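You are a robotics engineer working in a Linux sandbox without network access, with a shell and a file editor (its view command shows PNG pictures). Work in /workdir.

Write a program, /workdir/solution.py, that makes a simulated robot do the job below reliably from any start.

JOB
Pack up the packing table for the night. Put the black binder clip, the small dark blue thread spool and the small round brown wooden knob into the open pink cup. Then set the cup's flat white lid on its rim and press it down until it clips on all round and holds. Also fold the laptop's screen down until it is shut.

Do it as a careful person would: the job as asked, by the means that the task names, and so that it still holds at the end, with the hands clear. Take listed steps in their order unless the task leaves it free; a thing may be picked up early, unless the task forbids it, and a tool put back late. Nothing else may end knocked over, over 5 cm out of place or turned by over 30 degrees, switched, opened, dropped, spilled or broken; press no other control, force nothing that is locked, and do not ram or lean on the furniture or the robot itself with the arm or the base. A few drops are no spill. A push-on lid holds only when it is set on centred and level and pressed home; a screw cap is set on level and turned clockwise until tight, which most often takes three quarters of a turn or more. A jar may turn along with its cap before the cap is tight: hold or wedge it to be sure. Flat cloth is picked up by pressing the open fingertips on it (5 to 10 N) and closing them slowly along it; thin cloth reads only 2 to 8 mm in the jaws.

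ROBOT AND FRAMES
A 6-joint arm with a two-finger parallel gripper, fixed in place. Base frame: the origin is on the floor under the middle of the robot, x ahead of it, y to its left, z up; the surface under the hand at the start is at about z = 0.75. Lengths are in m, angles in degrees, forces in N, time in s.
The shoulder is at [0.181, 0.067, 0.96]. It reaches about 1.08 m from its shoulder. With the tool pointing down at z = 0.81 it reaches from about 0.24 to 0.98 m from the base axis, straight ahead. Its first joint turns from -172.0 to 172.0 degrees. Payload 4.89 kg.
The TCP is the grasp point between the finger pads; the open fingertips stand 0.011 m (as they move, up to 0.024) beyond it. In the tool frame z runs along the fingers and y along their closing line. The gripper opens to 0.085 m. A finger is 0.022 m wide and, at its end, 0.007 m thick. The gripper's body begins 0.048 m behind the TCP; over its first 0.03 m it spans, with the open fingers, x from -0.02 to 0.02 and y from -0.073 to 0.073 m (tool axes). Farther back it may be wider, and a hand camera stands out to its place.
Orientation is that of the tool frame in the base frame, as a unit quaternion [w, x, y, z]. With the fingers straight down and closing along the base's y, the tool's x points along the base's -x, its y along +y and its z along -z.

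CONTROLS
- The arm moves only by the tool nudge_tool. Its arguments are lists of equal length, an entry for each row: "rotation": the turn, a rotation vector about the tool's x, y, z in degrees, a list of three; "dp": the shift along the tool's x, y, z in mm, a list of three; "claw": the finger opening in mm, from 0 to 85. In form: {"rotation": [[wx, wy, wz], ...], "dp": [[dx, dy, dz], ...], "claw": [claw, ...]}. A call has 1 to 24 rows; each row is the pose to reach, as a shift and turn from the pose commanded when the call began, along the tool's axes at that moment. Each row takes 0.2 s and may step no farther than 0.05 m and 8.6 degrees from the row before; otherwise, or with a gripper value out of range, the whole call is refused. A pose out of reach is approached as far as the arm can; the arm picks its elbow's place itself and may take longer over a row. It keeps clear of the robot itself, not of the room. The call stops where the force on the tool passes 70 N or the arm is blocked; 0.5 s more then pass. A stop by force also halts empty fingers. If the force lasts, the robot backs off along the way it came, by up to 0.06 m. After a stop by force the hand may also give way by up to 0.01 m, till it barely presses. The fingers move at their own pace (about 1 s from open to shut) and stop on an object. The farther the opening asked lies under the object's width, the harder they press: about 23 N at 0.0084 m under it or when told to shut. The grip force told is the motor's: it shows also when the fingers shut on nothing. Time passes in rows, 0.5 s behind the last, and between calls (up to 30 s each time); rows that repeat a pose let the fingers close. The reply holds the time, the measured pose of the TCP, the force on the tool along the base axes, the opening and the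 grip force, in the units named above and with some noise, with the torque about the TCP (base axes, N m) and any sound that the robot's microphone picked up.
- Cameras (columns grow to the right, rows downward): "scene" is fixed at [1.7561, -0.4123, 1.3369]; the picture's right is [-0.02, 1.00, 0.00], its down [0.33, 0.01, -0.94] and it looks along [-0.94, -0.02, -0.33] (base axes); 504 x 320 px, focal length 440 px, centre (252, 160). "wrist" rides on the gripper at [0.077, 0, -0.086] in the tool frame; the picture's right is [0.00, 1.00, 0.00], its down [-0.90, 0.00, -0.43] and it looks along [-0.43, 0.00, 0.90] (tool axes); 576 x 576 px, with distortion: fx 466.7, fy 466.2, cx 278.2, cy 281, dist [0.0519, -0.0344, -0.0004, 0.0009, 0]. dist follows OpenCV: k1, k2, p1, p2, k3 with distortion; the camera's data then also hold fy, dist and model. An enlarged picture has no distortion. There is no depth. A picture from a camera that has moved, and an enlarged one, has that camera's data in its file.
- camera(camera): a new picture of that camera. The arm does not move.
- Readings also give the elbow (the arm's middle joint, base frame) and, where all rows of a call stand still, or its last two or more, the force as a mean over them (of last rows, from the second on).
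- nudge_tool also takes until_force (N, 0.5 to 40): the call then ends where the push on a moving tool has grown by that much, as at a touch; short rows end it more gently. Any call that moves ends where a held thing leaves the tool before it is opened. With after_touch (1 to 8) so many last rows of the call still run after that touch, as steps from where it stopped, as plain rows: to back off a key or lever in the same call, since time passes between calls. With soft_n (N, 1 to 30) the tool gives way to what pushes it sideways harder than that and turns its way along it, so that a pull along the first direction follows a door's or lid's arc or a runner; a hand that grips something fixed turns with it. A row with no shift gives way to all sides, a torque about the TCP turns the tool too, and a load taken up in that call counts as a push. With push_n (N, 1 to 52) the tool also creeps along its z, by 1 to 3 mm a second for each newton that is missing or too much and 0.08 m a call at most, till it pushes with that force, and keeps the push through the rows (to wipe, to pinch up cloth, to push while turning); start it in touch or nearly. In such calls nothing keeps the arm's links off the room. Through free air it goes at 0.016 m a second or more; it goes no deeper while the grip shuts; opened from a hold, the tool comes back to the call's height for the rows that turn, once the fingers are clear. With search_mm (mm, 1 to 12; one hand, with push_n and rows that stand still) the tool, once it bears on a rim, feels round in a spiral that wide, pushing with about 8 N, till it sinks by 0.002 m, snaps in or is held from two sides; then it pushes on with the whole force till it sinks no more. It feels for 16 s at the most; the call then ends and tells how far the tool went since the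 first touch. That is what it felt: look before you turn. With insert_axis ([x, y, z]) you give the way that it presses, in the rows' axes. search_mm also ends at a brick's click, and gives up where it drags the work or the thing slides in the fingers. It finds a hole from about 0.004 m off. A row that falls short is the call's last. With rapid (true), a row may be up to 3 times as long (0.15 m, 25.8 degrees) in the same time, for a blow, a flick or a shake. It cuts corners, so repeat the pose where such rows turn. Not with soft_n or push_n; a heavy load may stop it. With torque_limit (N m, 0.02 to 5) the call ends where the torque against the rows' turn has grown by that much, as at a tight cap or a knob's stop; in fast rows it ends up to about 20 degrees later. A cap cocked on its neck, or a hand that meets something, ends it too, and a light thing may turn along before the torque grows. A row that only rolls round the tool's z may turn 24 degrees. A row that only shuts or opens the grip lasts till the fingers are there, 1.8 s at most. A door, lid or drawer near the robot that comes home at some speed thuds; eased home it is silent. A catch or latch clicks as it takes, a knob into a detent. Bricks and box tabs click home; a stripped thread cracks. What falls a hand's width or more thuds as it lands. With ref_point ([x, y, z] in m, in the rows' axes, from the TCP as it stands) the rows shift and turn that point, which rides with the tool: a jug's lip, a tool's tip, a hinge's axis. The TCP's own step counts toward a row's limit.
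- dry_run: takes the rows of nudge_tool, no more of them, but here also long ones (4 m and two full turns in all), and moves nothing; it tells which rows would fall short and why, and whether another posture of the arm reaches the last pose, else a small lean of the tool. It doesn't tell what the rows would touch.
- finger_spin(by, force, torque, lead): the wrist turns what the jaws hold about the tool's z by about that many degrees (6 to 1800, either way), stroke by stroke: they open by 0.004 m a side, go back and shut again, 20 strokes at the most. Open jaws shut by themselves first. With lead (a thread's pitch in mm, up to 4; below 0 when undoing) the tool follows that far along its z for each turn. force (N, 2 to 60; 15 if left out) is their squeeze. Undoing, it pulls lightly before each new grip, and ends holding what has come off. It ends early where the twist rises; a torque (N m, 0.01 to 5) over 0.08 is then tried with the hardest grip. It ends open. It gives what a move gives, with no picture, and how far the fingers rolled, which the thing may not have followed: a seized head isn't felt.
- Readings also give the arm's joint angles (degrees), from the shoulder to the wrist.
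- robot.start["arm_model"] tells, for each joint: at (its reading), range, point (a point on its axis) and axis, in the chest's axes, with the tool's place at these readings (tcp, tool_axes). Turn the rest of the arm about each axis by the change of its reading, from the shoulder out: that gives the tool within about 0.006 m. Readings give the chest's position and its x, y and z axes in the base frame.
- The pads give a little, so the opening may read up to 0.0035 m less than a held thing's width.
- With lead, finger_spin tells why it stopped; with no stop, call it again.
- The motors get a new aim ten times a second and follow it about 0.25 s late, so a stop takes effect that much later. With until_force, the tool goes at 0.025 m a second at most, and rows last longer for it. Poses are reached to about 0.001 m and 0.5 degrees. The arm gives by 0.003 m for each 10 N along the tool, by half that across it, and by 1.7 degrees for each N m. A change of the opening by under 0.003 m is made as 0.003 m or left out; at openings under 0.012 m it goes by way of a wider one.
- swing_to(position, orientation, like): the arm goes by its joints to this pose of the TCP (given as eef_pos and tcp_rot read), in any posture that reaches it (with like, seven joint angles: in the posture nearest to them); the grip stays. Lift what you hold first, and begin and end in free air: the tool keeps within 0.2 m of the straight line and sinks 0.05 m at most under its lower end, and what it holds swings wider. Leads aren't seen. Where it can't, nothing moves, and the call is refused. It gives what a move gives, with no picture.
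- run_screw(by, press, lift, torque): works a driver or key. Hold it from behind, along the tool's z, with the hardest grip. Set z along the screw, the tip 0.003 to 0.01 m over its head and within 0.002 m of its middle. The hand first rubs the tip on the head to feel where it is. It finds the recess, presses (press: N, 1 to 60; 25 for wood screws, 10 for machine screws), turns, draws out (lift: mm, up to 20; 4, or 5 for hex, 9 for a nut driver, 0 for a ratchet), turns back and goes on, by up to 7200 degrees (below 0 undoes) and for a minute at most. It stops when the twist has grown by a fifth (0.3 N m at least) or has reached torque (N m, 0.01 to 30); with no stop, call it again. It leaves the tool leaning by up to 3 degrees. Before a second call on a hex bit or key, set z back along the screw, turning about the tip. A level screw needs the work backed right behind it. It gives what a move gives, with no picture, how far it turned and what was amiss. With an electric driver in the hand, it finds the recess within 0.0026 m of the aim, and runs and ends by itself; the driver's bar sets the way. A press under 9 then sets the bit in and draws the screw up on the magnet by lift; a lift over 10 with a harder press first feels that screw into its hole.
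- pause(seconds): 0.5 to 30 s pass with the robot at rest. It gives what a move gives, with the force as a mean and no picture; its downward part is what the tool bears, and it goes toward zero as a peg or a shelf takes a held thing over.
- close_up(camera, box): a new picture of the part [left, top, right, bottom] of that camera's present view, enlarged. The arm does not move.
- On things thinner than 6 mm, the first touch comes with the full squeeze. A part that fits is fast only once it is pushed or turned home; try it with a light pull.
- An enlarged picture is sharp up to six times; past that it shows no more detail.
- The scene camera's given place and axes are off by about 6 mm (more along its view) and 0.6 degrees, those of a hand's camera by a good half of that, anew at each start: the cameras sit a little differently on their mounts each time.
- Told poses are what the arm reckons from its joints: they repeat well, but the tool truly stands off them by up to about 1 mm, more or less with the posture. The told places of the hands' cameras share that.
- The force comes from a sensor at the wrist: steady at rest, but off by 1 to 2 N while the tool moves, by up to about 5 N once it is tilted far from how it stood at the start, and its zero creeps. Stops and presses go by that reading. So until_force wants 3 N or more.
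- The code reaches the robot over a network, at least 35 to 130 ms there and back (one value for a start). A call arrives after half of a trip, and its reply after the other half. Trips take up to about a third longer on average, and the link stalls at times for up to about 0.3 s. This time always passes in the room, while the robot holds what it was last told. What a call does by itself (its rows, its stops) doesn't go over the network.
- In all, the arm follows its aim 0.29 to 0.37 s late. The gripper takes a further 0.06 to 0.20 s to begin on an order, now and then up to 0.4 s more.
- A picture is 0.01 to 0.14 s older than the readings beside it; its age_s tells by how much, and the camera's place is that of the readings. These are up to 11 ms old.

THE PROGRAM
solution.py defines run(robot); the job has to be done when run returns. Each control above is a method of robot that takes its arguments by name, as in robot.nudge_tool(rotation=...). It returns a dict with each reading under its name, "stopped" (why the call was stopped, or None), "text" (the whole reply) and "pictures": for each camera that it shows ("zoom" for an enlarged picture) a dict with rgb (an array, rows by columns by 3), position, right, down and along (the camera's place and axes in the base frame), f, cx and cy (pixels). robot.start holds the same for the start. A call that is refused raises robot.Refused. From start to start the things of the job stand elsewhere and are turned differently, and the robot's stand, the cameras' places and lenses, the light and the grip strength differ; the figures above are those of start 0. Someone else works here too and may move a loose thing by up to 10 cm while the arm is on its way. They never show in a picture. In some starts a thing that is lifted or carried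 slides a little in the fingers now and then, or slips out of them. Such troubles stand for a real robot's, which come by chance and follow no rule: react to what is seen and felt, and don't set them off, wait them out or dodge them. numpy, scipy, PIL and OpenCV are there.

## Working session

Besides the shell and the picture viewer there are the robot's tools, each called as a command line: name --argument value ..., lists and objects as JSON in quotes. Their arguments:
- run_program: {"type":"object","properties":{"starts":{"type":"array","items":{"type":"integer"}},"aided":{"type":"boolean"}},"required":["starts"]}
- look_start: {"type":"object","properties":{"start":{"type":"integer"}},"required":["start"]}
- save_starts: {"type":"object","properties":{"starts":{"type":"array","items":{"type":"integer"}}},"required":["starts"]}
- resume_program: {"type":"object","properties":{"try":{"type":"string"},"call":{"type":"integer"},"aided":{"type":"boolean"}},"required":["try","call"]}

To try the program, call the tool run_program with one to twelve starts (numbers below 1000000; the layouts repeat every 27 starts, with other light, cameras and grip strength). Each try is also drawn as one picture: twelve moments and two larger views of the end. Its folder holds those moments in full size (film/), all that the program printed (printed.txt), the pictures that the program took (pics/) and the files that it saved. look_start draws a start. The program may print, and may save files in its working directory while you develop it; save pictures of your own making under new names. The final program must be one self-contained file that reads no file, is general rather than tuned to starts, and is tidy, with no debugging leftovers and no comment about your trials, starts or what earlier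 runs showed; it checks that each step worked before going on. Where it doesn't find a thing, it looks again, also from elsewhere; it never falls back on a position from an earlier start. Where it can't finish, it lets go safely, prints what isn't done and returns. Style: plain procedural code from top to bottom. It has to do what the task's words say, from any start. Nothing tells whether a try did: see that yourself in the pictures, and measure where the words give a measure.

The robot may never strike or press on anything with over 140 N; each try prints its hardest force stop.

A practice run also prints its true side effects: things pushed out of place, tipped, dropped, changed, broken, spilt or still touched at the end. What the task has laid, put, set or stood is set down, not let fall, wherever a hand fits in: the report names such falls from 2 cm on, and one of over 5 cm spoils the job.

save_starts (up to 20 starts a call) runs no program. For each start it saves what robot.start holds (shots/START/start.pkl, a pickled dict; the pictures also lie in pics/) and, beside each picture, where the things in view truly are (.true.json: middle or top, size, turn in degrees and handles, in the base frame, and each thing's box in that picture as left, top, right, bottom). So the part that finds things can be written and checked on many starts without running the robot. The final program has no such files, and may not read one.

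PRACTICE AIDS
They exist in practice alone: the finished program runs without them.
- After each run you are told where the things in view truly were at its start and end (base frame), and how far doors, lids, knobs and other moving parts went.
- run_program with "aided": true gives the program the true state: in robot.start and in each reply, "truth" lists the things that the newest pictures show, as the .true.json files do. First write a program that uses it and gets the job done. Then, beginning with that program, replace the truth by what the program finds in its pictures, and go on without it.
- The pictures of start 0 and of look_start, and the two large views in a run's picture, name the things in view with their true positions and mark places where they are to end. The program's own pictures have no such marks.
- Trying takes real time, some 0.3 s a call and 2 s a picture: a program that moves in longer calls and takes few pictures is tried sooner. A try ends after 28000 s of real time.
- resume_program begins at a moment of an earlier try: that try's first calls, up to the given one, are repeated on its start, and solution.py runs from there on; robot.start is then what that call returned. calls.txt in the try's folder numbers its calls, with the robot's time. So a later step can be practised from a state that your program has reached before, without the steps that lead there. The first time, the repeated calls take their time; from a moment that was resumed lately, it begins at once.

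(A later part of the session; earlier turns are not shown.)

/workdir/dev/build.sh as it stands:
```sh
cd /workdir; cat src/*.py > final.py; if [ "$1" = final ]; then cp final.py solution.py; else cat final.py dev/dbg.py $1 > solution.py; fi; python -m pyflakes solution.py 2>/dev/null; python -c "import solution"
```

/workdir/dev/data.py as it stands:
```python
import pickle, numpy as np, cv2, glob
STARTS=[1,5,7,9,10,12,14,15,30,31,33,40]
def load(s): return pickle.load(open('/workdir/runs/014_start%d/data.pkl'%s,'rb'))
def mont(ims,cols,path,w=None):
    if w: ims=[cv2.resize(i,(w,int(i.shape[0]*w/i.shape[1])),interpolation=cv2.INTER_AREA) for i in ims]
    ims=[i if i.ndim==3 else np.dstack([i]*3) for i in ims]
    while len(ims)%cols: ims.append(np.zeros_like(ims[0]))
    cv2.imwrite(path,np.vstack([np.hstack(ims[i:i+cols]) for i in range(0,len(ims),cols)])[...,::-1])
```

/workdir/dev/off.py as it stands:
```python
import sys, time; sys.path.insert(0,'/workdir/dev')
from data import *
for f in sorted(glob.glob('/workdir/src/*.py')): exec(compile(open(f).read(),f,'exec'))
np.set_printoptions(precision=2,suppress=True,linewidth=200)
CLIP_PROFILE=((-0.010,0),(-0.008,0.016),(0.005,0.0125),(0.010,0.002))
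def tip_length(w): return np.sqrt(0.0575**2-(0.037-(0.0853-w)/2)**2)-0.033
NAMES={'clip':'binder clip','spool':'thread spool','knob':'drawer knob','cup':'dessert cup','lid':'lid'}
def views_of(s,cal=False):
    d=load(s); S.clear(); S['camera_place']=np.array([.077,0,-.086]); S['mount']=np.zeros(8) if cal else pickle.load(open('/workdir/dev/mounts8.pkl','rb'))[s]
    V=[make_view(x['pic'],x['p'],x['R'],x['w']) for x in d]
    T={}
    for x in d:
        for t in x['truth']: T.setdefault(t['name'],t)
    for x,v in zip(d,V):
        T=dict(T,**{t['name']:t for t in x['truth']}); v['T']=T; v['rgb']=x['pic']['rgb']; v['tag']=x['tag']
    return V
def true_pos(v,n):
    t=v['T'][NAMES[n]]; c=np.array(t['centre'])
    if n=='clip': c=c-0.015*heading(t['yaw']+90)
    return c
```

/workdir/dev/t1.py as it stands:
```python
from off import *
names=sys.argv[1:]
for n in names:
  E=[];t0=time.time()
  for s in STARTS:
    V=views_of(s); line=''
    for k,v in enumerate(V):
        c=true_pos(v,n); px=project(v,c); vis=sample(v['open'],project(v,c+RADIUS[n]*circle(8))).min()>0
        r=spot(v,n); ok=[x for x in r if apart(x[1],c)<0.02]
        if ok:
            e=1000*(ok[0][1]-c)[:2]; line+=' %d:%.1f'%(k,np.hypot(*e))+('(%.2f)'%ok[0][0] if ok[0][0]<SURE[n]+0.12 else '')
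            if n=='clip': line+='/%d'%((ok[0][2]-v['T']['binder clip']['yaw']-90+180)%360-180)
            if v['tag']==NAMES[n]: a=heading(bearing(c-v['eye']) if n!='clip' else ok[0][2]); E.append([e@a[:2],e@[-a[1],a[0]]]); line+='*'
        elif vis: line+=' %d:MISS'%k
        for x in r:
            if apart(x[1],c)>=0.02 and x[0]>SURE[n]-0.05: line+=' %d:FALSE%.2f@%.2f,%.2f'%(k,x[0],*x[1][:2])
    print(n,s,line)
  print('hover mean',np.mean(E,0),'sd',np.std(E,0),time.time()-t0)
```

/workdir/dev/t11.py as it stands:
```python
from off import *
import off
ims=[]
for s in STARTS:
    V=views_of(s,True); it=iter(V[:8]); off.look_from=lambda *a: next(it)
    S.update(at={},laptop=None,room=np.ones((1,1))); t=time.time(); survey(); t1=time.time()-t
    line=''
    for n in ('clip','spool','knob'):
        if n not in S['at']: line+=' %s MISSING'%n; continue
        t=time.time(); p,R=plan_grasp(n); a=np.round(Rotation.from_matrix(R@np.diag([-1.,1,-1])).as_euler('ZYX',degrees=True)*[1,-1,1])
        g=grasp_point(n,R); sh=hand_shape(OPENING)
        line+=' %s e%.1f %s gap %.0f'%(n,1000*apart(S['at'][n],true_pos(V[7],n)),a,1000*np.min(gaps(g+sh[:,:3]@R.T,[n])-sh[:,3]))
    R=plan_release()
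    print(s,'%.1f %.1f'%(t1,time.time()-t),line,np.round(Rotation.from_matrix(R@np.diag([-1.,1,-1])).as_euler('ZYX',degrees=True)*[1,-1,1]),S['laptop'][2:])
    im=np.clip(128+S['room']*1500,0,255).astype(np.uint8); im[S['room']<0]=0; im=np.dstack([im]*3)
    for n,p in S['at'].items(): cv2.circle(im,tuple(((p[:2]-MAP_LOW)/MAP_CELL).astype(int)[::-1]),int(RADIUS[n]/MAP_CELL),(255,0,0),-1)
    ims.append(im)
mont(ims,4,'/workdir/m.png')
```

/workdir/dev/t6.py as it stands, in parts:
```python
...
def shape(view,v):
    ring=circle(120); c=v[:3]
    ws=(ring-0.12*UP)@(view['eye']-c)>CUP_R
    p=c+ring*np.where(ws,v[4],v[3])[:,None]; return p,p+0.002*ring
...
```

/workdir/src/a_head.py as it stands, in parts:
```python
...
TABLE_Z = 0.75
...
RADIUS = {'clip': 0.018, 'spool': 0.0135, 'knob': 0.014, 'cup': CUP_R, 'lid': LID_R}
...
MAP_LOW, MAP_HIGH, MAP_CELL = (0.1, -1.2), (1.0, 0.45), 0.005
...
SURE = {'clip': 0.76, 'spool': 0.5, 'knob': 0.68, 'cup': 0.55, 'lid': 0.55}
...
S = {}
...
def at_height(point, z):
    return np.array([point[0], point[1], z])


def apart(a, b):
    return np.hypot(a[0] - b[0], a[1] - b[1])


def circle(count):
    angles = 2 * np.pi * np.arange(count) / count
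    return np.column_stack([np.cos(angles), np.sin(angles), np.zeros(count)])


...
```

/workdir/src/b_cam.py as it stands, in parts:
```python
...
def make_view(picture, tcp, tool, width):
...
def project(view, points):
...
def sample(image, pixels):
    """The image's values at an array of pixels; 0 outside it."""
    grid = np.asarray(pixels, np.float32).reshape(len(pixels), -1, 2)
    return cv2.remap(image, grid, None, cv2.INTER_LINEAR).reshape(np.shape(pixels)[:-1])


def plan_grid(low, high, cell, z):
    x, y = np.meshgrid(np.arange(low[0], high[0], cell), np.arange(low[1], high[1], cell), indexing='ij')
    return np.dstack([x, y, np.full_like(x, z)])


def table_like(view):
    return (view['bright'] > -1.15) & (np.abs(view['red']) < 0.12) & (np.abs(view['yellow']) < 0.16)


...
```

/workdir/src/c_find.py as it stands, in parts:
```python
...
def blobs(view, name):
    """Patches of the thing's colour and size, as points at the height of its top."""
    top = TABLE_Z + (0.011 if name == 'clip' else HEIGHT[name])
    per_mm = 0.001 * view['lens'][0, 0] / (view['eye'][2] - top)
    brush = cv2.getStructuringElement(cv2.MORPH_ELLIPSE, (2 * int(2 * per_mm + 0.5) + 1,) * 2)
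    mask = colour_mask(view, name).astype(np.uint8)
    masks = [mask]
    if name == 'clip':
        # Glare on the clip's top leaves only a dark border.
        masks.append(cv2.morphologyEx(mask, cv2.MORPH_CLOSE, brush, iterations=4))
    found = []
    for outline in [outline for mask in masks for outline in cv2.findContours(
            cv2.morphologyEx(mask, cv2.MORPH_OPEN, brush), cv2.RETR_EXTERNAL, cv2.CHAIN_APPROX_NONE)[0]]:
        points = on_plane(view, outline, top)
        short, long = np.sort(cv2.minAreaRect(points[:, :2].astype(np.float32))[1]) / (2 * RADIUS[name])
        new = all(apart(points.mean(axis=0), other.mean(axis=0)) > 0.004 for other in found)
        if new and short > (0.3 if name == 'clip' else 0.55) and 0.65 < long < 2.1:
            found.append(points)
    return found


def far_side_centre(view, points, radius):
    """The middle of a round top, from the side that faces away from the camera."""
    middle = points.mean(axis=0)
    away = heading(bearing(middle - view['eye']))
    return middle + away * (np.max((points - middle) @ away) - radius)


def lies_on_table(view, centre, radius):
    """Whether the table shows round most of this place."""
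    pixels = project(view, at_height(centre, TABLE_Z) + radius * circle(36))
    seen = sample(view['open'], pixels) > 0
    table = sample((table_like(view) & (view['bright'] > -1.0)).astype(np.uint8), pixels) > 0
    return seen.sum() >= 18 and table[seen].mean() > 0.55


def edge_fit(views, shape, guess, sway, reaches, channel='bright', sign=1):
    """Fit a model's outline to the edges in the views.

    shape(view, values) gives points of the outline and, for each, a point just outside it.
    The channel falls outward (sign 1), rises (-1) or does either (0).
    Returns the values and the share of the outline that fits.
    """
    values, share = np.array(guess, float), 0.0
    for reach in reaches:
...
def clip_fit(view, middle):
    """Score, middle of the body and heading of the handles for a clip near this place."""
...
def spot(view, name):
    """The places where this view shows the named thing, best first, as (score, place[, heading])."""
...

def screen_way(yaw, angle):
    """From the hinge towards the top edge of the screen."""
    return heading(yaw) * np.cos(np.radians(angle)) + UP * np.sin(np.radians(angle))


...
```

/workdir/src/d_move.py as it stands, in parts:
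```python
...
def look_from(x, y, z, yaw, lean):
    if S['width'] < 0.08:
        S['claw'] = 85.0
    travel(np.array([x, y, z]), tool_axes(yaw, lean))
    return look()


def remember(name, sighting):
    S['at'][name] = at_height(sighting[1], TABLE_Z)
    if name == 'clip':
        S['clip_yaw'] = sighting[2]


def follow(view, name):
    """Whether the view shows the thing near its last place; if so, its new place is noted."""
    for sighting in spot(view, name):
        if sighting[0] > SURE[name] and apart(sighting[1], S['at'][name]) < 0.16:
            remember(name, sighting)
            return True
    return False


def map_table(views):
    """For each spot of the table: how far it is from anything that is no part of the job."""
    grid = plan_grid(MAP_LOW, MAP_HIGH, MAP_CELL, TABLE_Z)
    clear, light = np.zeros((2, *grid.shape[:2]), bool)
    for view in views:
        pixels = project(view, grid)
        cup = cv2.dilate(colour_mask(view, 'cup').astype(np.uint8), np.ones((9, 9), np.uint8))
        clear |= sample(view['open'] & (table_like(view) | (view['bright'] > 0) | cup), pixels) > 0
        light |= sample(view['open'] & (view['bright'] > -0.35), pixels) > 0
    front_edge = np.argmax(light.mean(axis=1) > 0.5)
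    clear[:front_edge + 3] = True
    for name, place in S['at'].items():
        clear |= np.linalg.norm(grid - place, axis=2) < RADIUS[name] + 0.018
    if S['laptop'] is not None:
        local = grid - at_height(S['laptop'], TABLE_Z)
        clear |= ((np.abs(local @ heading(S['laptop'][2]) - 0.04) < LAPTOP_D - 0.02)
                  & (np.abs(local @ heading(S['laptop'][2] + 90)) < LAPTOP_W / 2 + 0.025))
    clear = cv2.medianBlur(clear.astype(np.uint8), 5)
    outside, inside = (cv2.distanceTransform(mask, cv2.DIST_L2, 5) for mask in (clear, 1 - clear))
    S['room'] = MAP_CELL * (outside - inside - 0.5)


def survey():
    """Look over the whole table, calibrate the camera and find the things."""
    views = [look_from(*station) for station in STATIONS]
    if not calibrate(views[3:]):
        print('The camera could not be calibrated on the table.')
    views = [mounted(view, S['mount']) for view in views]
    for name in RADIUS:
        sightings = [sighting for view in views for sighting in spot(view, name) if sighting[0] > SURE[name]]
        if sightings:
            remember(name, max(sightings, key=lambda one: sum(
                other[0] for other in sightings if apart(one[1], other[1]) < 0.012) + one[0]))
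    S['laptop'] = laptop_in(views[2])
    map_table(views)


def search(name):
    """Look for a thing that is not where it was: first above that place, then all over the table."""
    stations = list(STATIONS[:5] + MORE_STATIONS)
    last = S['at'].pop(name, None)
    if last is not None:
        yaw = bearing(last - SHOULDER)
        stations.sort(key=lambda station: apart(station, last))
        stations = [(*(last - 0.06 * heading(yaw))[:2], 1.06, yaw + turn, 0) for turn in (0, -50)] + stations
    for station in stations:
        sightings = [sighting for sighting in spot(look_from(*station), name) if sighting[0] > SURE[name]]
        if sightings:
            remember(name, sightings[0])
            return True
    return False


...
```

```bash
cd /workdir; python - <<'E'
s=open('src/c_find.py').read()
a=s.index('def lies_on_table'); b=s.index('def edge_fit')
s=s[:a]+'''def lies_on_table(view, centre):
    """Whether the table, evenly lit, shows round most of this place."""
    pixels = project(view, at_height(centre, TABLE_Z) + 0.036 * circle(36))
    pixels = pixels[sample(view['open'], pixels) > 0]
    if len(pixels) < 18:
        return False
    bright = sample(view['bright'], pixels)
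    table = (sample(table_like(view).astype(np.uint8), pixels) > 0) | (bright > 0)
    return np.mean(table & (bright > np.percentile(bright, 75) - 0.65)) > 0.6


'''+s[b:]
a=s.index('    found = []\n    for points in blobs(view, name):\n        if not lies')
b=s.index('def screen_way')
s=s[:a]+'''    found = []
    for points in blobs(view, name):
        middle = points.mean(axis=0)
        if not lies_on_table(view, middle):
            continue
        inside = project(view, np.vstack([middle + r * circle(12) for r in (0.004, 0.008, 0.012)]))
        red, yellow = sample(view['red'], inside), sample(view['yellow'], inside)
        if name == 'clip' and np.mean(yellow < -0.17) < 0.1:
            found.append(clip_fit(view, middle))
        elif name == 'spool' or name == 'knob' and np.median(red) > max(0.17, np.median(yellow) - 0.035):
            short, long = np.sort(cv2.minAreaRect(points[:, :2].astype(np.float32))[1])
            found.append((1 - abs(short / (2 * RADIUS[name]) - 1) - 0.15 * (long / short - 1),
                          far_side_centre(view, points, RADIUS[name] - (0.003 if name == 'knob' else 0.001))))
    return sorted(found, key=lambda sighting: -sighting[0])


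'''+s[b:]
open('src/c_find.py','w').write(s)
E
sed -i 's/x\[0\]>SURE\[n\]-0.05/x[0]>SURE[n]-0.15/' dev/t1.py; python dev/t1.py clip knob spool
```

```text
clip 1  0:0.2/4 1:2.1(0.67)/0 3:FALSE0.67@0.70,-0.60 12:1.3/0*
clip 5  0:1.7/-2 2:0.2/2 12:0.6/2*
clip 7  0:1.7/0 7:FALSE0.67@0.26,-0.44 12:0.7/4*
clip 9  0:2.6(0.70)/-2 1:0.9(0.86)/-2 12:0.7/-2*
clip 10  0:1.5/0 1:0.6(0.82)/0 2:1.3(0.73)/-24 2:FALSE0.65@0.33,-0.22 12:1.5/0*
clip 12  0:1.1/-1 1:0.8/3 2:9.8(0.62)/95 12:1.2/-1*
clip 14  0:0.6/-2 12:2.2/-2*
clip 15  0:0.5/-1 7:FALSE0.65@0.23,-0.47 12:1.2/-1*
clip 30  0:0.4/1 6:FALSE0.62@0.54,-0.92 12:0.8/1*
clip 31  0:1.3/0 1:1.4/0 2:1.1/0 12:1.4/0*
clip 33  0:4.2(0.57)/3 12:1.8/-1*
clip 40  0:0.4/-1 1:1.0(0.71)/-1 2:FALSE0.75@0.33,-0.30 2:FALSE0.72@0.33,-0.23 2:FALSE0.68@0.33,-0.38 3:FALSE0.64@0.27,-0.50 3:FALSE0.63@0.26,-0.49 4:FALSE0.75@0.32,-1.06 12:1.3/-1*
hover mean [0.25 0.27] sd [1.07 0.68] 28.224710702896118
knob 1  3:1.5 4:1.2 7:12.2(0.59) 10:0.9*
knob 5  1:MISS 2:0.7 3:MISS 4:MISS 5:1.2 6:MISS 7:MISS 9:4.5(0.80) 10:MISS
knob 7  1:1.3 2:0.7 3:0.7 4:1.3 5:0.1 6:0.8 7:0.6 9:0.5 10:0.6*
knob 9  3:1.5 4:1.3 5:1.8 6:1.1 7:2.5 10:1.3*
knob 10  2:11.6(0.58) 3:0.2 4:0.6 5:0.6 6:0.9 7:0.3 10:0.4*
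knob 12  3:10.9(0.57) 4:0.2 8:3.4(0.44) 10:1.2*
knob 14  2:MISS 3:1.6 4:0.6 5:0.2 6:0.7 7:0.9 10:0.5*
knob 15  3:0.4 4:0.3 5:1.6 6:0.7 10:0.4*
knob 30  3:1.1 4:0.4(0.78) 6:1.0 10:0.7*
knob 31  2:MISS 3:1.3 4:0.9 5:0.8 6:0.8 7:7.0(0.65) 10:1.2*
knob 33  3:1.7 4:1.8 5:1.4 6:1.9 7:1.4 8:1.2 10:1.8*
knob 40  3:1.4 4:1.9 5:1.4 6:1.3 7:1.4 10:1.1*
hover mean [-0.57 -0.19] sd [0.7  0.41] 5.590391635894775
spool 1  1:0.4 2:MISS 3:0.6 6:0.7 11:0.4*
spool 5  1:0.4 2:1.6 3:1.7 11:1.0*
spool 7  0:1.7 1:2.3 2:MISS 11:0.3*
spool 9  0:2.6 1:3.2 2:2.1 11:1.0*
spool 10  0:0.4 1:0.5 2:MISS 11:1.4*
spool 12  0:0.5 1:7.8(0.47) 2:2.3 11:0.3*
spool 14  0:1.0 1:1.6 11:0.7*
spool 15  0:1.1 1:3.0 11:0.5*
spool 30  1:0.8 2:MISS 3:0.3 6:0.5 7:8.5(0.46) 11:0.2*
spool 31  1:0.5 2:1.2 3:1.0 5:1.3 7:1.1 11:0.6*
spool 33  0:4.1 1:1.2 11:1.4*
spool 40  0:FALSE0.62@0.85,-0.03 1:0.3 2:1.1 11:0.4*
hover mean [-0.17 -0.03] sd [0.64 0.45] 5.511361837387085
```

```bash
cd /workdir; python - <<'E'
s=open('src/c_find.py').read()
s=s.replace("def lies_on_table(view, centre):\n    \"\"\"Whether the table, evenly lit, shows round most of this place.\"\"\"","def table_share(view, centre):\n    \"\"\"How much of a ring round this place shows evenly lit table.\"\"\"")
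s=s.replace("    if len(pixels) < 18:\n        return False","    if len(pixels) < 18:\n        return 0.0")
s=s.replace("np.percentile(bright, 75) - 0.65)) > 0.6","np.percentile(bright, 75) - 0.65))")
s=s.replace("if not lies_on_table(view, middle):","if table_share(view, middle) < 0.45 or middle[0] < S['front_edge'] + 0.006:")
open('src/c_find.py','w').write(s)
s=open('src/d_move.py').read()
s=s.replace('''        if sighting[0] > SURE[name] and apart(sighting[1], S['at'][name]) < 0.16:
''','''        shift = apart(sighting[1], S['at'][name])
        if sighting[0] > SURE[name] - (0.2 if shift < 0.012 else 0) and shift < 0.16:
''')
s=s.replace('''    clear, light = np.zeros((2, *grid.shape[:2]), bool)
    for view in views:
        pixels = project(view, grid)
''','''    clear = grid[..., 0] < S['front_edge'] + 0.015
    for view in views:
''')
s=s.replace('''| cup), pixels) > 0
        light |= sample(view['open'] & (view['bright'] > -0.35), pixels) > 0
    front_edge = np.argmax(light.mean(axis=1) > 0.5)
    clear[:front_edge + 3] = True
''','''| cup), project(view, grid)) > 0
''')
s=s.replace('''def map_table(views):''','''def front_edge(views):
    """The x at which the table begins."""
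    grid = plan_grid(MAP_LOW, MAP_HIGH, MAP_CELL, TABLE_Z)
    light = np.any([sample(view['open'] & (view['bright'] > -0.45), project(view, grid)) for view in views], axis=0)
    return grid[np.argmax(light.mean(axis=1) > 0.5), 0, 0]


def map_table(views):''')
s=s.replace('''    for name in RADIUS:
        sightings = [sighting for view in views for sighting in spot(view, name) if sighting[0] > SURE[name]]
        if sightings:
            remember(name, max(sightings, key=lambda one: sum(
                other[0] for other in sightings if apart(one[1], other[1]) < 0.012) + one[0]))
''','''    S['front_edge'] = front_edge(views)
    for name in RADIUS:
        believe(name, [sighting for view in views for sighting in spot(view, name)])
''')
s=s.replace('''def follow(view, name):''','''def believe(name, sightings):
    """Note the place that the sightings agree on best. Returns whether there is one."""
    sure = [sighting for sighting in sightings if sighting[0] > SURE[name]]
    if sure:
        remember(name, max(sure, key=lambda one: 4 * one[0] + sum(
            other[0] for other in sure if apart(one[1], other[1]) < 0.012)))
    return bool(sure)


def follow(view, name):''')
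s=s.replace('''    for station in stations:
        sightings = [sighting for sighting in spot(look_from(*station), name) if sighting[0] > SURE[name]]
        if sightings:
            remember(name, sightings[0])
            return True
    return False
''','''    sightings = []
    for station in stations:
        sightings += spot(look_from(*station), name)
        if any(sighting[0] > SURE[name] + 0.1 for sighting in sightings):
            break
    return believe(name, sightings)
''')
open('src/d_move.py','w').write(s)
s=open('dev/off.py').read()
s=s.replace("S.clear();","S.clear(); S['front_edge']=0;")
open('dev/off.py','w').write(s)
E
sed -i "s/,S\['laptop'\]\[2:\])/,S['front_edge']-S['laptop'][0])/" dev/t11.py; python dev/t11.py | cut -c1-200 | awk '{print $1,$NF,$4,$5,$6}' | tr '\n' ';'; sh dev/build.sh
```

```text
1 -0.32989827408582717 clip e0.8 [-80.;5 -0.33348577961878645 clip e1.3 [16.;7 -0.3329244628285484 clip e1.3 [-48.;9 -0.3310400205859083 clip e1.4 [68.;10 -0.3290094420358912 clip e1.7 [-60.;12 -0.328998035776047 clip e0.6 [-4.;14 -0.329156811060332 clip e0.2 [-36.;15 -0.3285265694645294 clip e0.9 [-56.;30 -0.33007281291050816 clip e0.7 [20.;31 -0.3296395154834447 clip e1.6 [-44.;33 -0.33234691823145657 clip MISSING spool;40 -0.32852503071485417 clip e0.2 [-48.;
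```

run_program --starts '[1,12,6]' --aided true

```text
start 1: the program ran to its end; ended at 143 s after 87 calls; force stops 0; side effects: none; picture: runs/015_start1/film.png
truly, at the start (base frame, m): binder clip middle [0.504, -0.077, 0.758], turned -174.0 degrees; dessert cup middle [0.532, -0.802, 0.785], turned 97.0 degrees; thread spool middle [0.476, -0.469, 0.765], turned -106.0 degrees; drawer knob middle [0.324, -0.892, 0.762], turned 29.0 degrees; laptop lid middle [0.557, -0.487, 0.853], turned to 128.0 degrees (shut 0.0, open 135.0)
truly, at the end (base frame, m): binder clip middle [0.535, -0.808, 0.762], turned -148.0 degrees; dessert cup middle [0.532, -0.802, 0.785], turned 97.0 degrees; thread spool middle [0.545, -0.821, 0.774], turned -148.0 degrees; drawer knob middle [0.529, -0.799, 0.781], turned 42.0 degrees; laptop lid middle [0.557, -0.487, 0.853], turned to 128.0 degrees (shut 0.0, open 135.0); crumpled tissue middle [0.672, -0.785, 0.77], turned -160.0 degrees; lid middle [0.42, -0.73, 0.755], turned 180.0 degrees; snack wrapper middle [0.69, -0.902, 0.775], turned -180.0 degrees; paper tray middle [0.63, -1.04, 0.787], turned -180.0 degrees; order pad middle [0.612, -1.085, 0.831], turned -180.0 degrees; bag of keys middle [0.4, -1.051, 0.79], turned 180.0 degrees; order pad middle [0.642, -1.072, 0.806], turned -180.0 degrees; bits tray middle [0.4, -1.05, 0.775], turned -180.0 degrees; order pad middle [0.646, -1.099, 0.849], turned -180.0 degrees; order pad middle [0.62, -1.112, 0.864], turned -180.0 degrees; paper cup middle [0.86, -0.78, 0.798], turned -180.0 degrees
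truly, parts that move: laptop lid turns from 0 (shut) to 135 (open) degrees: 128 at the start, 128 to 128 on the way, 128 at the end; snap press lever turns from 0 (shut) to 55 (open) degrees: -0 at the start, -0 to -0 on the way, -0 at the end; snap press ram slides from 0 (shut) to 60 (open) mm: -0 at the start, -0 to -0 on the way, -0 at the end; tag punch lever turns from 0 (shut) to 48 (open) degrees: -0 at the start, -0 to -0 on the way, -0 at the end; badge die tray slides from 0 (shut) to 80 (open) mm: 0 at the start, 0 to 0 on the way, 0 at the end
found clip:14 spool:2 knob:2 cup:2 lid:1 True
  36 pick clip True [-84, 0, 0] w 0.032
  46 put_in_cup clip True [-60, 12, 0] w 0.0408
clip True
  57 pick spool True [-15, 30, 0] w 0.0268
  66 put_in_cup spool True [-59, 14, 0] w 0.0348
spool True
  76 pick knob True [-75, 10, 0] w 0.0272
  84 put_in_cup knob True [-60, 14, 0] w 0.0356
knob True
t 142.4 cpu 8 calls 87 pics 17

start 12: the program ran to its end; ended at 243 s after 161 calls; force stops 0; side effects: none; picture: runs/015_start12/film.png
truly, at the start (base frame, m): binder clip middle [0.411, -0.094, 0.758], turned 87.0 degrees; dessert cup middle [0.396, -0.89, 0.785], turned -148.0 degrees; thread spool middle [0.533, -0.146, 0.765], turned -115.0 degrees; drawer knob middle [0.276, -0.951, 0.762], turned -123.0 degrees; laptop lid middle [0.507, -0.487, 0.853], turned to 128.0 degrees (shut 0.0, open 135.0); snap press lever middle [0.751, 0.07, 1.1], turned to -0.0 degrees (shut 0.0, open 55.0); swing tag middle [0.6, -0.19, 0.75], turned -85.0 degrees; tag punch lever middle [0.829, -0.12, 0.886], turned to -0.0 degrees (shut 0.0, open 48.0); swing tag middle [0.6, -0.128, 0.75], turned -91.0 degrees; swing tag middle [0.6, -0.066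, 0.75], turned -92.0 degrees; snap press ram middle [0.78, 0.07, 0.888], slid to -0.0 (shut 0.0, open 0.06); snap stud middle [0.613, 0.043, 0.755], turned 180.0 degrees; snap stud middle [0.647, 0.043, 0.755], turned 180.0 degrees
truly, at the end (base frame, m): binder clip middle [0.246, -0.175, 0.775], turned 125.0 degrees; dessert cup middle [0.396, -0.89, 0.785], turned -148.0 degrees; thread spool middle [0.398, -0.896, 0.769], turned 174.0 degrees; drawer knob middle [0.399, -0.9, 0.796], turned -117.0 degrees; laptop lid middle [0.507, -0.487, 0.853], turned to 128.0 degrees (shut 0.0, open 135.0); bag of keys middle [0.35, -1.051, 0.79], turned 180.0 degrees; lid middle [0.37, -0.73, 0.755], turned 180.0 degrees; bits tray middle [0.35, -1.05, 0.775], turned 180.0 degrees; order pad middle [0.562, -1.085, 0.831], turned 180.0 degrees; paper tray middle [0.58, -1.04, 0.787], turned 180.0 degrees; order pad middle [0.57, -1.112, 0.864], turned 180.0 degrees; snack wrapper middle [0.64, -0.903, 0.775], turned 180.0 degrees; crumpled tissue middle [0.622, -0.785, 0.77], turned -160.0 degrees; order pad middle [0.592, -1.072, 0.806], turned 180.0 degrees; order pad middle [0.596, -1.099, 0.849], turned 180.0 degrees
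truly, parts that move: laptop lid turns from 0 (shut) to 135 (open) degrees: 128 at the start, 128 to 128 on the way, 128 at the end; snap press lever turns from 0 (shut) to 55 (open) degrees: -0 at the start, -0 to -0 on the way, -0 at the end; tag punch lever turns from 0 (shut) to 48 (open) degrees: -0 at the start, -0 to -0 on the way, -0 at the end; snap press ram slides from 0 (shut) to 60 (open) mm: -0 at the start, -0 to -0 on the way, -0 at the end; badge press lever turns from 0 (shut) to 55 (open) degrees: -0 at the start, -0 to -0 on the way, -0 at the end; badge die tray slides from 0 (shut) to 80 (open) mm: 0 at the start, 0 to 0 on the way, 0 at the end; badge press ram slides from 0 (shut) to 60 (open) mm: -0 at the start, -0 to -0 on the way, -0 at the end
found clip:15 spool:1 knob:2 cup:1 lid:0 True
  36 pick clip True [-4, 0, 0] w 0.032
  ! 38 put_in_cup stopped in row 6: the held thing left th ['heard: thud'] [0.3204, -0.2351, 0.9388] w 0.0
  38 put_in_cup clip False [-16, 3, 0] w 0.0
  83 search clip False [-46, 0, 0] w 0.0852
  122 search clip False [-70, 0, 0] w 0.0852
clip False
  129 pick spool True [-15, 0, 0] w 0.0264
  139 put_in_cup spool True [-69, 18, 0] w 0.0348
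spool True
  149 pick knob True [-75, 20, 0] w 0.0272
  ! 155 put_in_cup stopped in row 13: the force on the tool  [0.3973, -0.8943, 0.8164] w 0.0272
  158 put_in_cup knob True [-69, 18, 0] w 0.0352
knob True
t 242.9 cpu 16 calls 161 pics 39

start 6: the program ran to its end; ended at 342 s after 241 calls; force stops 0; side effects: none; picture: runs/015_start6/film.png
truly, at the start (base frame, m): binder clip middle [0.342, 0.047, 0.758], turned -93.0 degrees; dessert cup middle [0.521, -0.749, 0.785], turned 19.0 degrees; thread spool middle [0.503, -0.094, 0.765], turned -170.0 degrees; drawer knob middle [0.405, -0.74, 0.762], turned 149.0 degrees; laptop lid middle [0.557, -0.387, 0.853], turned to 128.0 degrees (shut 0.0, open 135.0); laptop middle [0.73, -0.35, 0.757], turned 102.0 degrees
truly, at the end (base frame, m): binder clip middle [0.522, -0.75, 0.762], turned -150.0 degrees; dessert cup middle [0.521, -0.749, 0.785], turned 19.0 degrees; thread spool middle [0.535, -0.768, 0.774], turned 142.0 degrees; drawer knob middle [0.52, -0.746, 0.776], turned 134.0 degrees; laptop lid middle [0.557, -0.387, 0.853], turned to 128.0 degrees (shut 0.0, open 135.0); crumpled tissue middle [0.672, -0.685, 0.77], turned -160.0 degrees; lid middle [0.42, -0.63, 0.755], turned 180.0 degrees; snack wrapper middle [0.69, -0.803, 0.775], turned 180.0 degrees; order pad middle [0.612, -0.985, 0.831], turned 180.0 degrees; paper tray middle [0.63, -0.94, 0.787], turned 180.0 degrees; bag of keys middle [0.4, -0.951, 0.79], turned 180.0 degrees; order pad middle [0.642, -0.972, 0.806], turned 180.0 degrees; order pad middle [0.62, -1.012, 0.864], turned 180.0 degrees; bits tray middle [0.4, -0.95, 0.775], turned 180.0 degrees; paper cup middle [0.86, -0.68,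 0.798], turned 180.0 degrees
truly, parts that move: laptop lid turns from 0 (shut) to 135 (open) degrees: 128 at the start, 128 to 128 on the way, 128 at the end; tag punch lever turns from 0 (shut) to 48 (open) degrees: -0 at the start, -0 to -0 on the way, -0 at the end
found spool:2 knob:2 cup:2 lid:4 True
  50 search clip True [-90, 0, 0] w 0.0851
  57 pick clip True [-4, 0, -1] w 0.032
  85 put_in_cup clip True [-58, 4, 0] w 0.0409
clip True
  97 pick spool True [-15, 0, 0] w 0.0251
  136 put_in_cup spool False [-58, 2, 0] w 0.0251
  142 put_down None [-15, 0, 0] w 0.0581
  146 search cup True [-58, 0, 0] w 0.0851
  154 pick spool True [-15, 0, 0] w 0.0248
  190 put_in_cup spool False [-58, 2, 0] w 0.0248
  196 put_down None [-15, 0, 0] w 0.0581
  200 search cup True [-59, 0, 0] w 0.0851
  208 pick spool True [-15, 0, 0] w 0.0248
  218 put_in_cup spool True [-58, 4, 0] w 0.0333
spool True
  228 pick knob True [-45, 0, 0] w 0.0267
  ! 235 put_in_cup stopped in row 13: the force on the tool  [0.5165, -0.7402, 0.8047] w 0.0267
  238 put_in_cup knob True [-59, 2, 0] w 0.0356
knob True
t 342.0 cpu 18 calls 241 pics 56
```

```bash
cd /workdir; cat >> dev/off.py <<'E'
def run_views(name):
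    d=pickle.load(open(glob.glob('/workdir/runs/%s/**/data.pkl'%name,recursive=True)[0],'rb'))
    S.clear(); S.update(front_edge=0,camera_place=d[-1]['place'],mount=d[-1]['mount'],held=None); V=[]; T={}
    for x in d:
        v=make_view(x['pic'],x['p'],x['R'],x['w']); T=dict(T,**{t['name']:t for t in x['truth']})
        v.update(T=T,rgb=x['pic']['rgb'],tag=x['tag'],n=x['n'],p=x['p'],R=x['R'],w=x['w'],at=x['at']); V.append(v)
    return V
def lab(v,im=None):
    im=(v['rgb'] if im is None else im).copy(); cv2.putText(im,'%d %s'%(v['n'],v['tag']),(5,25),0,0.8,(255,255,0),2); return im
E
cat > dev/t12.py <<'E'
from off import *
ims=[]
V=run_views('015_start12')
for v in V[9:16]:
    c=np.array([0.246,-0.175,0.76]); px=project(v,c)
    if sample(v['open'],px[None])[0]>0:
        ims.append(lab(v,cv2.resize(cv2.getRectSubPix(v['rgb'],(144,144),tuple(px)),(576,576),interpolation=cv2.INTER_CUBIC))); print(v['n'],spot(v,'clip'),v['T']['binder clip'])
ims=ims[:4]
V=run_views('015_start6')
U=[v for v in V if v['tag']=='put_in_cup']
for v in U[:10]: print(v['n'],v['p'],[len(b) for b in blobs(v,'cup')],spot(v,'cup'))
ims+=[lab(v) for v in U[:2]+U[7:9]]
mont(ims,4,'/workdir/m.png',420)
E
python dev/t12.py
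```

```text
42 [(np.float32(0.6310852), array([ 0.08, -0.28,  0.75]), 32), (np.float32(0.4525317), array([ 0.54, -0.33,  0.75]), 12), (np.float32(0.2719018), array([ 0.5 , -0.35,  0.75]), 272)] {'name': 'binder clip', 'centre': [0.246, -0.175, 0.775], 'size': [0.032, 0.053, 0.017], 'yaw': 125.0, 'tilt': 97, 'foot_top_z': [0.748, 0.802]}
45 [(np.float32(0.7084358), array([ 0.09, -0.28,  0.75]), 20), (np.float32(0.37091708), array([ 0.54, -0.33,  0.75]), 12), (np.float32(0.33319873), array([ 0.52, -0.35,  0.75]), 88)] {'name': 'binder clip', 'centre': [0.246, -0.175, 0.775], 'size': [0.032, 0.053, 0.017], 'yaw': 125.0, 'tilt': 97, 'foot_top_z': [0.748, 0.802]}
48 [(np.float32(0.45257112), array([ 0.21, -0.35,  0.75]), 276), (np.float32(0.44089055), array([ 0.6 , -0.33,  0.75]), 284), (np.float32(0.3754072), array([ 0.23, -0.35,  0.75]), 184), (np.float32(0.33217624), array([ 0.48, -0.58,  0.75]), 0)] {'name': 'binder clip', 'centre': [0.246, -0.175, 0.775], 'size': [0.032, 0.053, 0.017], 'yaw': 125.0, 'tilt': 97, 'foot_top_z': [0.748, 0.802]}
51 [(np.float32(0.6802112), array([ 0.24, -0.18,  0.75]), 32), (np.float32(0.6754108), array([ 0.24, -0.18,  0.75]), 32), (np.float32(0.4780621), array([ 0.23, -0.27,  0.75]), 180), (np.float32(0.46912593), array([0.59, 0.08, 0.75]), 0), (np.float32(0.41651767), array([ 0.23, -0.12,  0.75]), 4), (np.float32(0.3541288), array([ 0.74, -0.14,  0.75]), 356)] {'name': 'binder clip', 'centre': [0.246, -0.175, 0.775], 'size': [0.032, 0.053, 0.017], 'yaw': 125.0, 'tilt': 97, 'foot_top_z': [0.748, 0.802]}
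54 [(np.float32(0.5227887), array([0.68, 0.23, 0.75]), 264)] {'name': 'binder clip', 'centre': [0.246, -0.175, 0.775], 'size': [0.032, 0.053, 0.017], 'yaw': 125.0, 'tilt': 97, 'foot_top_z': [0.748, 0.802]}
60 [(np.float32(0.6858345), array([ 0.24, -0.18,  0.75]), 216), (np.float32(0.54511267), array([ 0.22, -0.28,  0.75]), 84), (np.float32(0.50109524), array([ 0.53, -0.33,  0.75]), 260), (np.float32(0.4729223), array([ 0.23, -0.06,  0.75]), 300)] {'name': 'binder clip', 'centre': [0.246, -0.175, 0.775], 'size': [0.032, 0.053, 0.017], 'yaw': 125.0, 'tilt': 97, 'foot_top_z': [0.748, 0.802]}
63 [ 0.52 -0.75  0.88] [] []
66 [ 0.49 -0.7   0.97] [] []
69 [ 0.45 -0.65  1.07] [278] [(np.float64(0.7901234567901234), array([ 0.52, -0.75,  0.82]))]
72 [ 0.52 -0.75  0.88] [] []
75 [ 0.49 -0.7   0.97] [] []
78 [ 0.45 -0.65  1.07] [278] [(np.float64(0.775), array([ 0.52, -0.75,  0.82]))]
81 [ 0.52 -0.75  0.88] [675] [(np.float64(0.8571428571428571), array([ 0.52, -0.75,  0.82]))]
103 [ 0.52 -0.75  0.88] [] []
106 [ 0.49 -0.7   0.97] [] []
109 [ 0.45 -0.65  1.07] [] []
```

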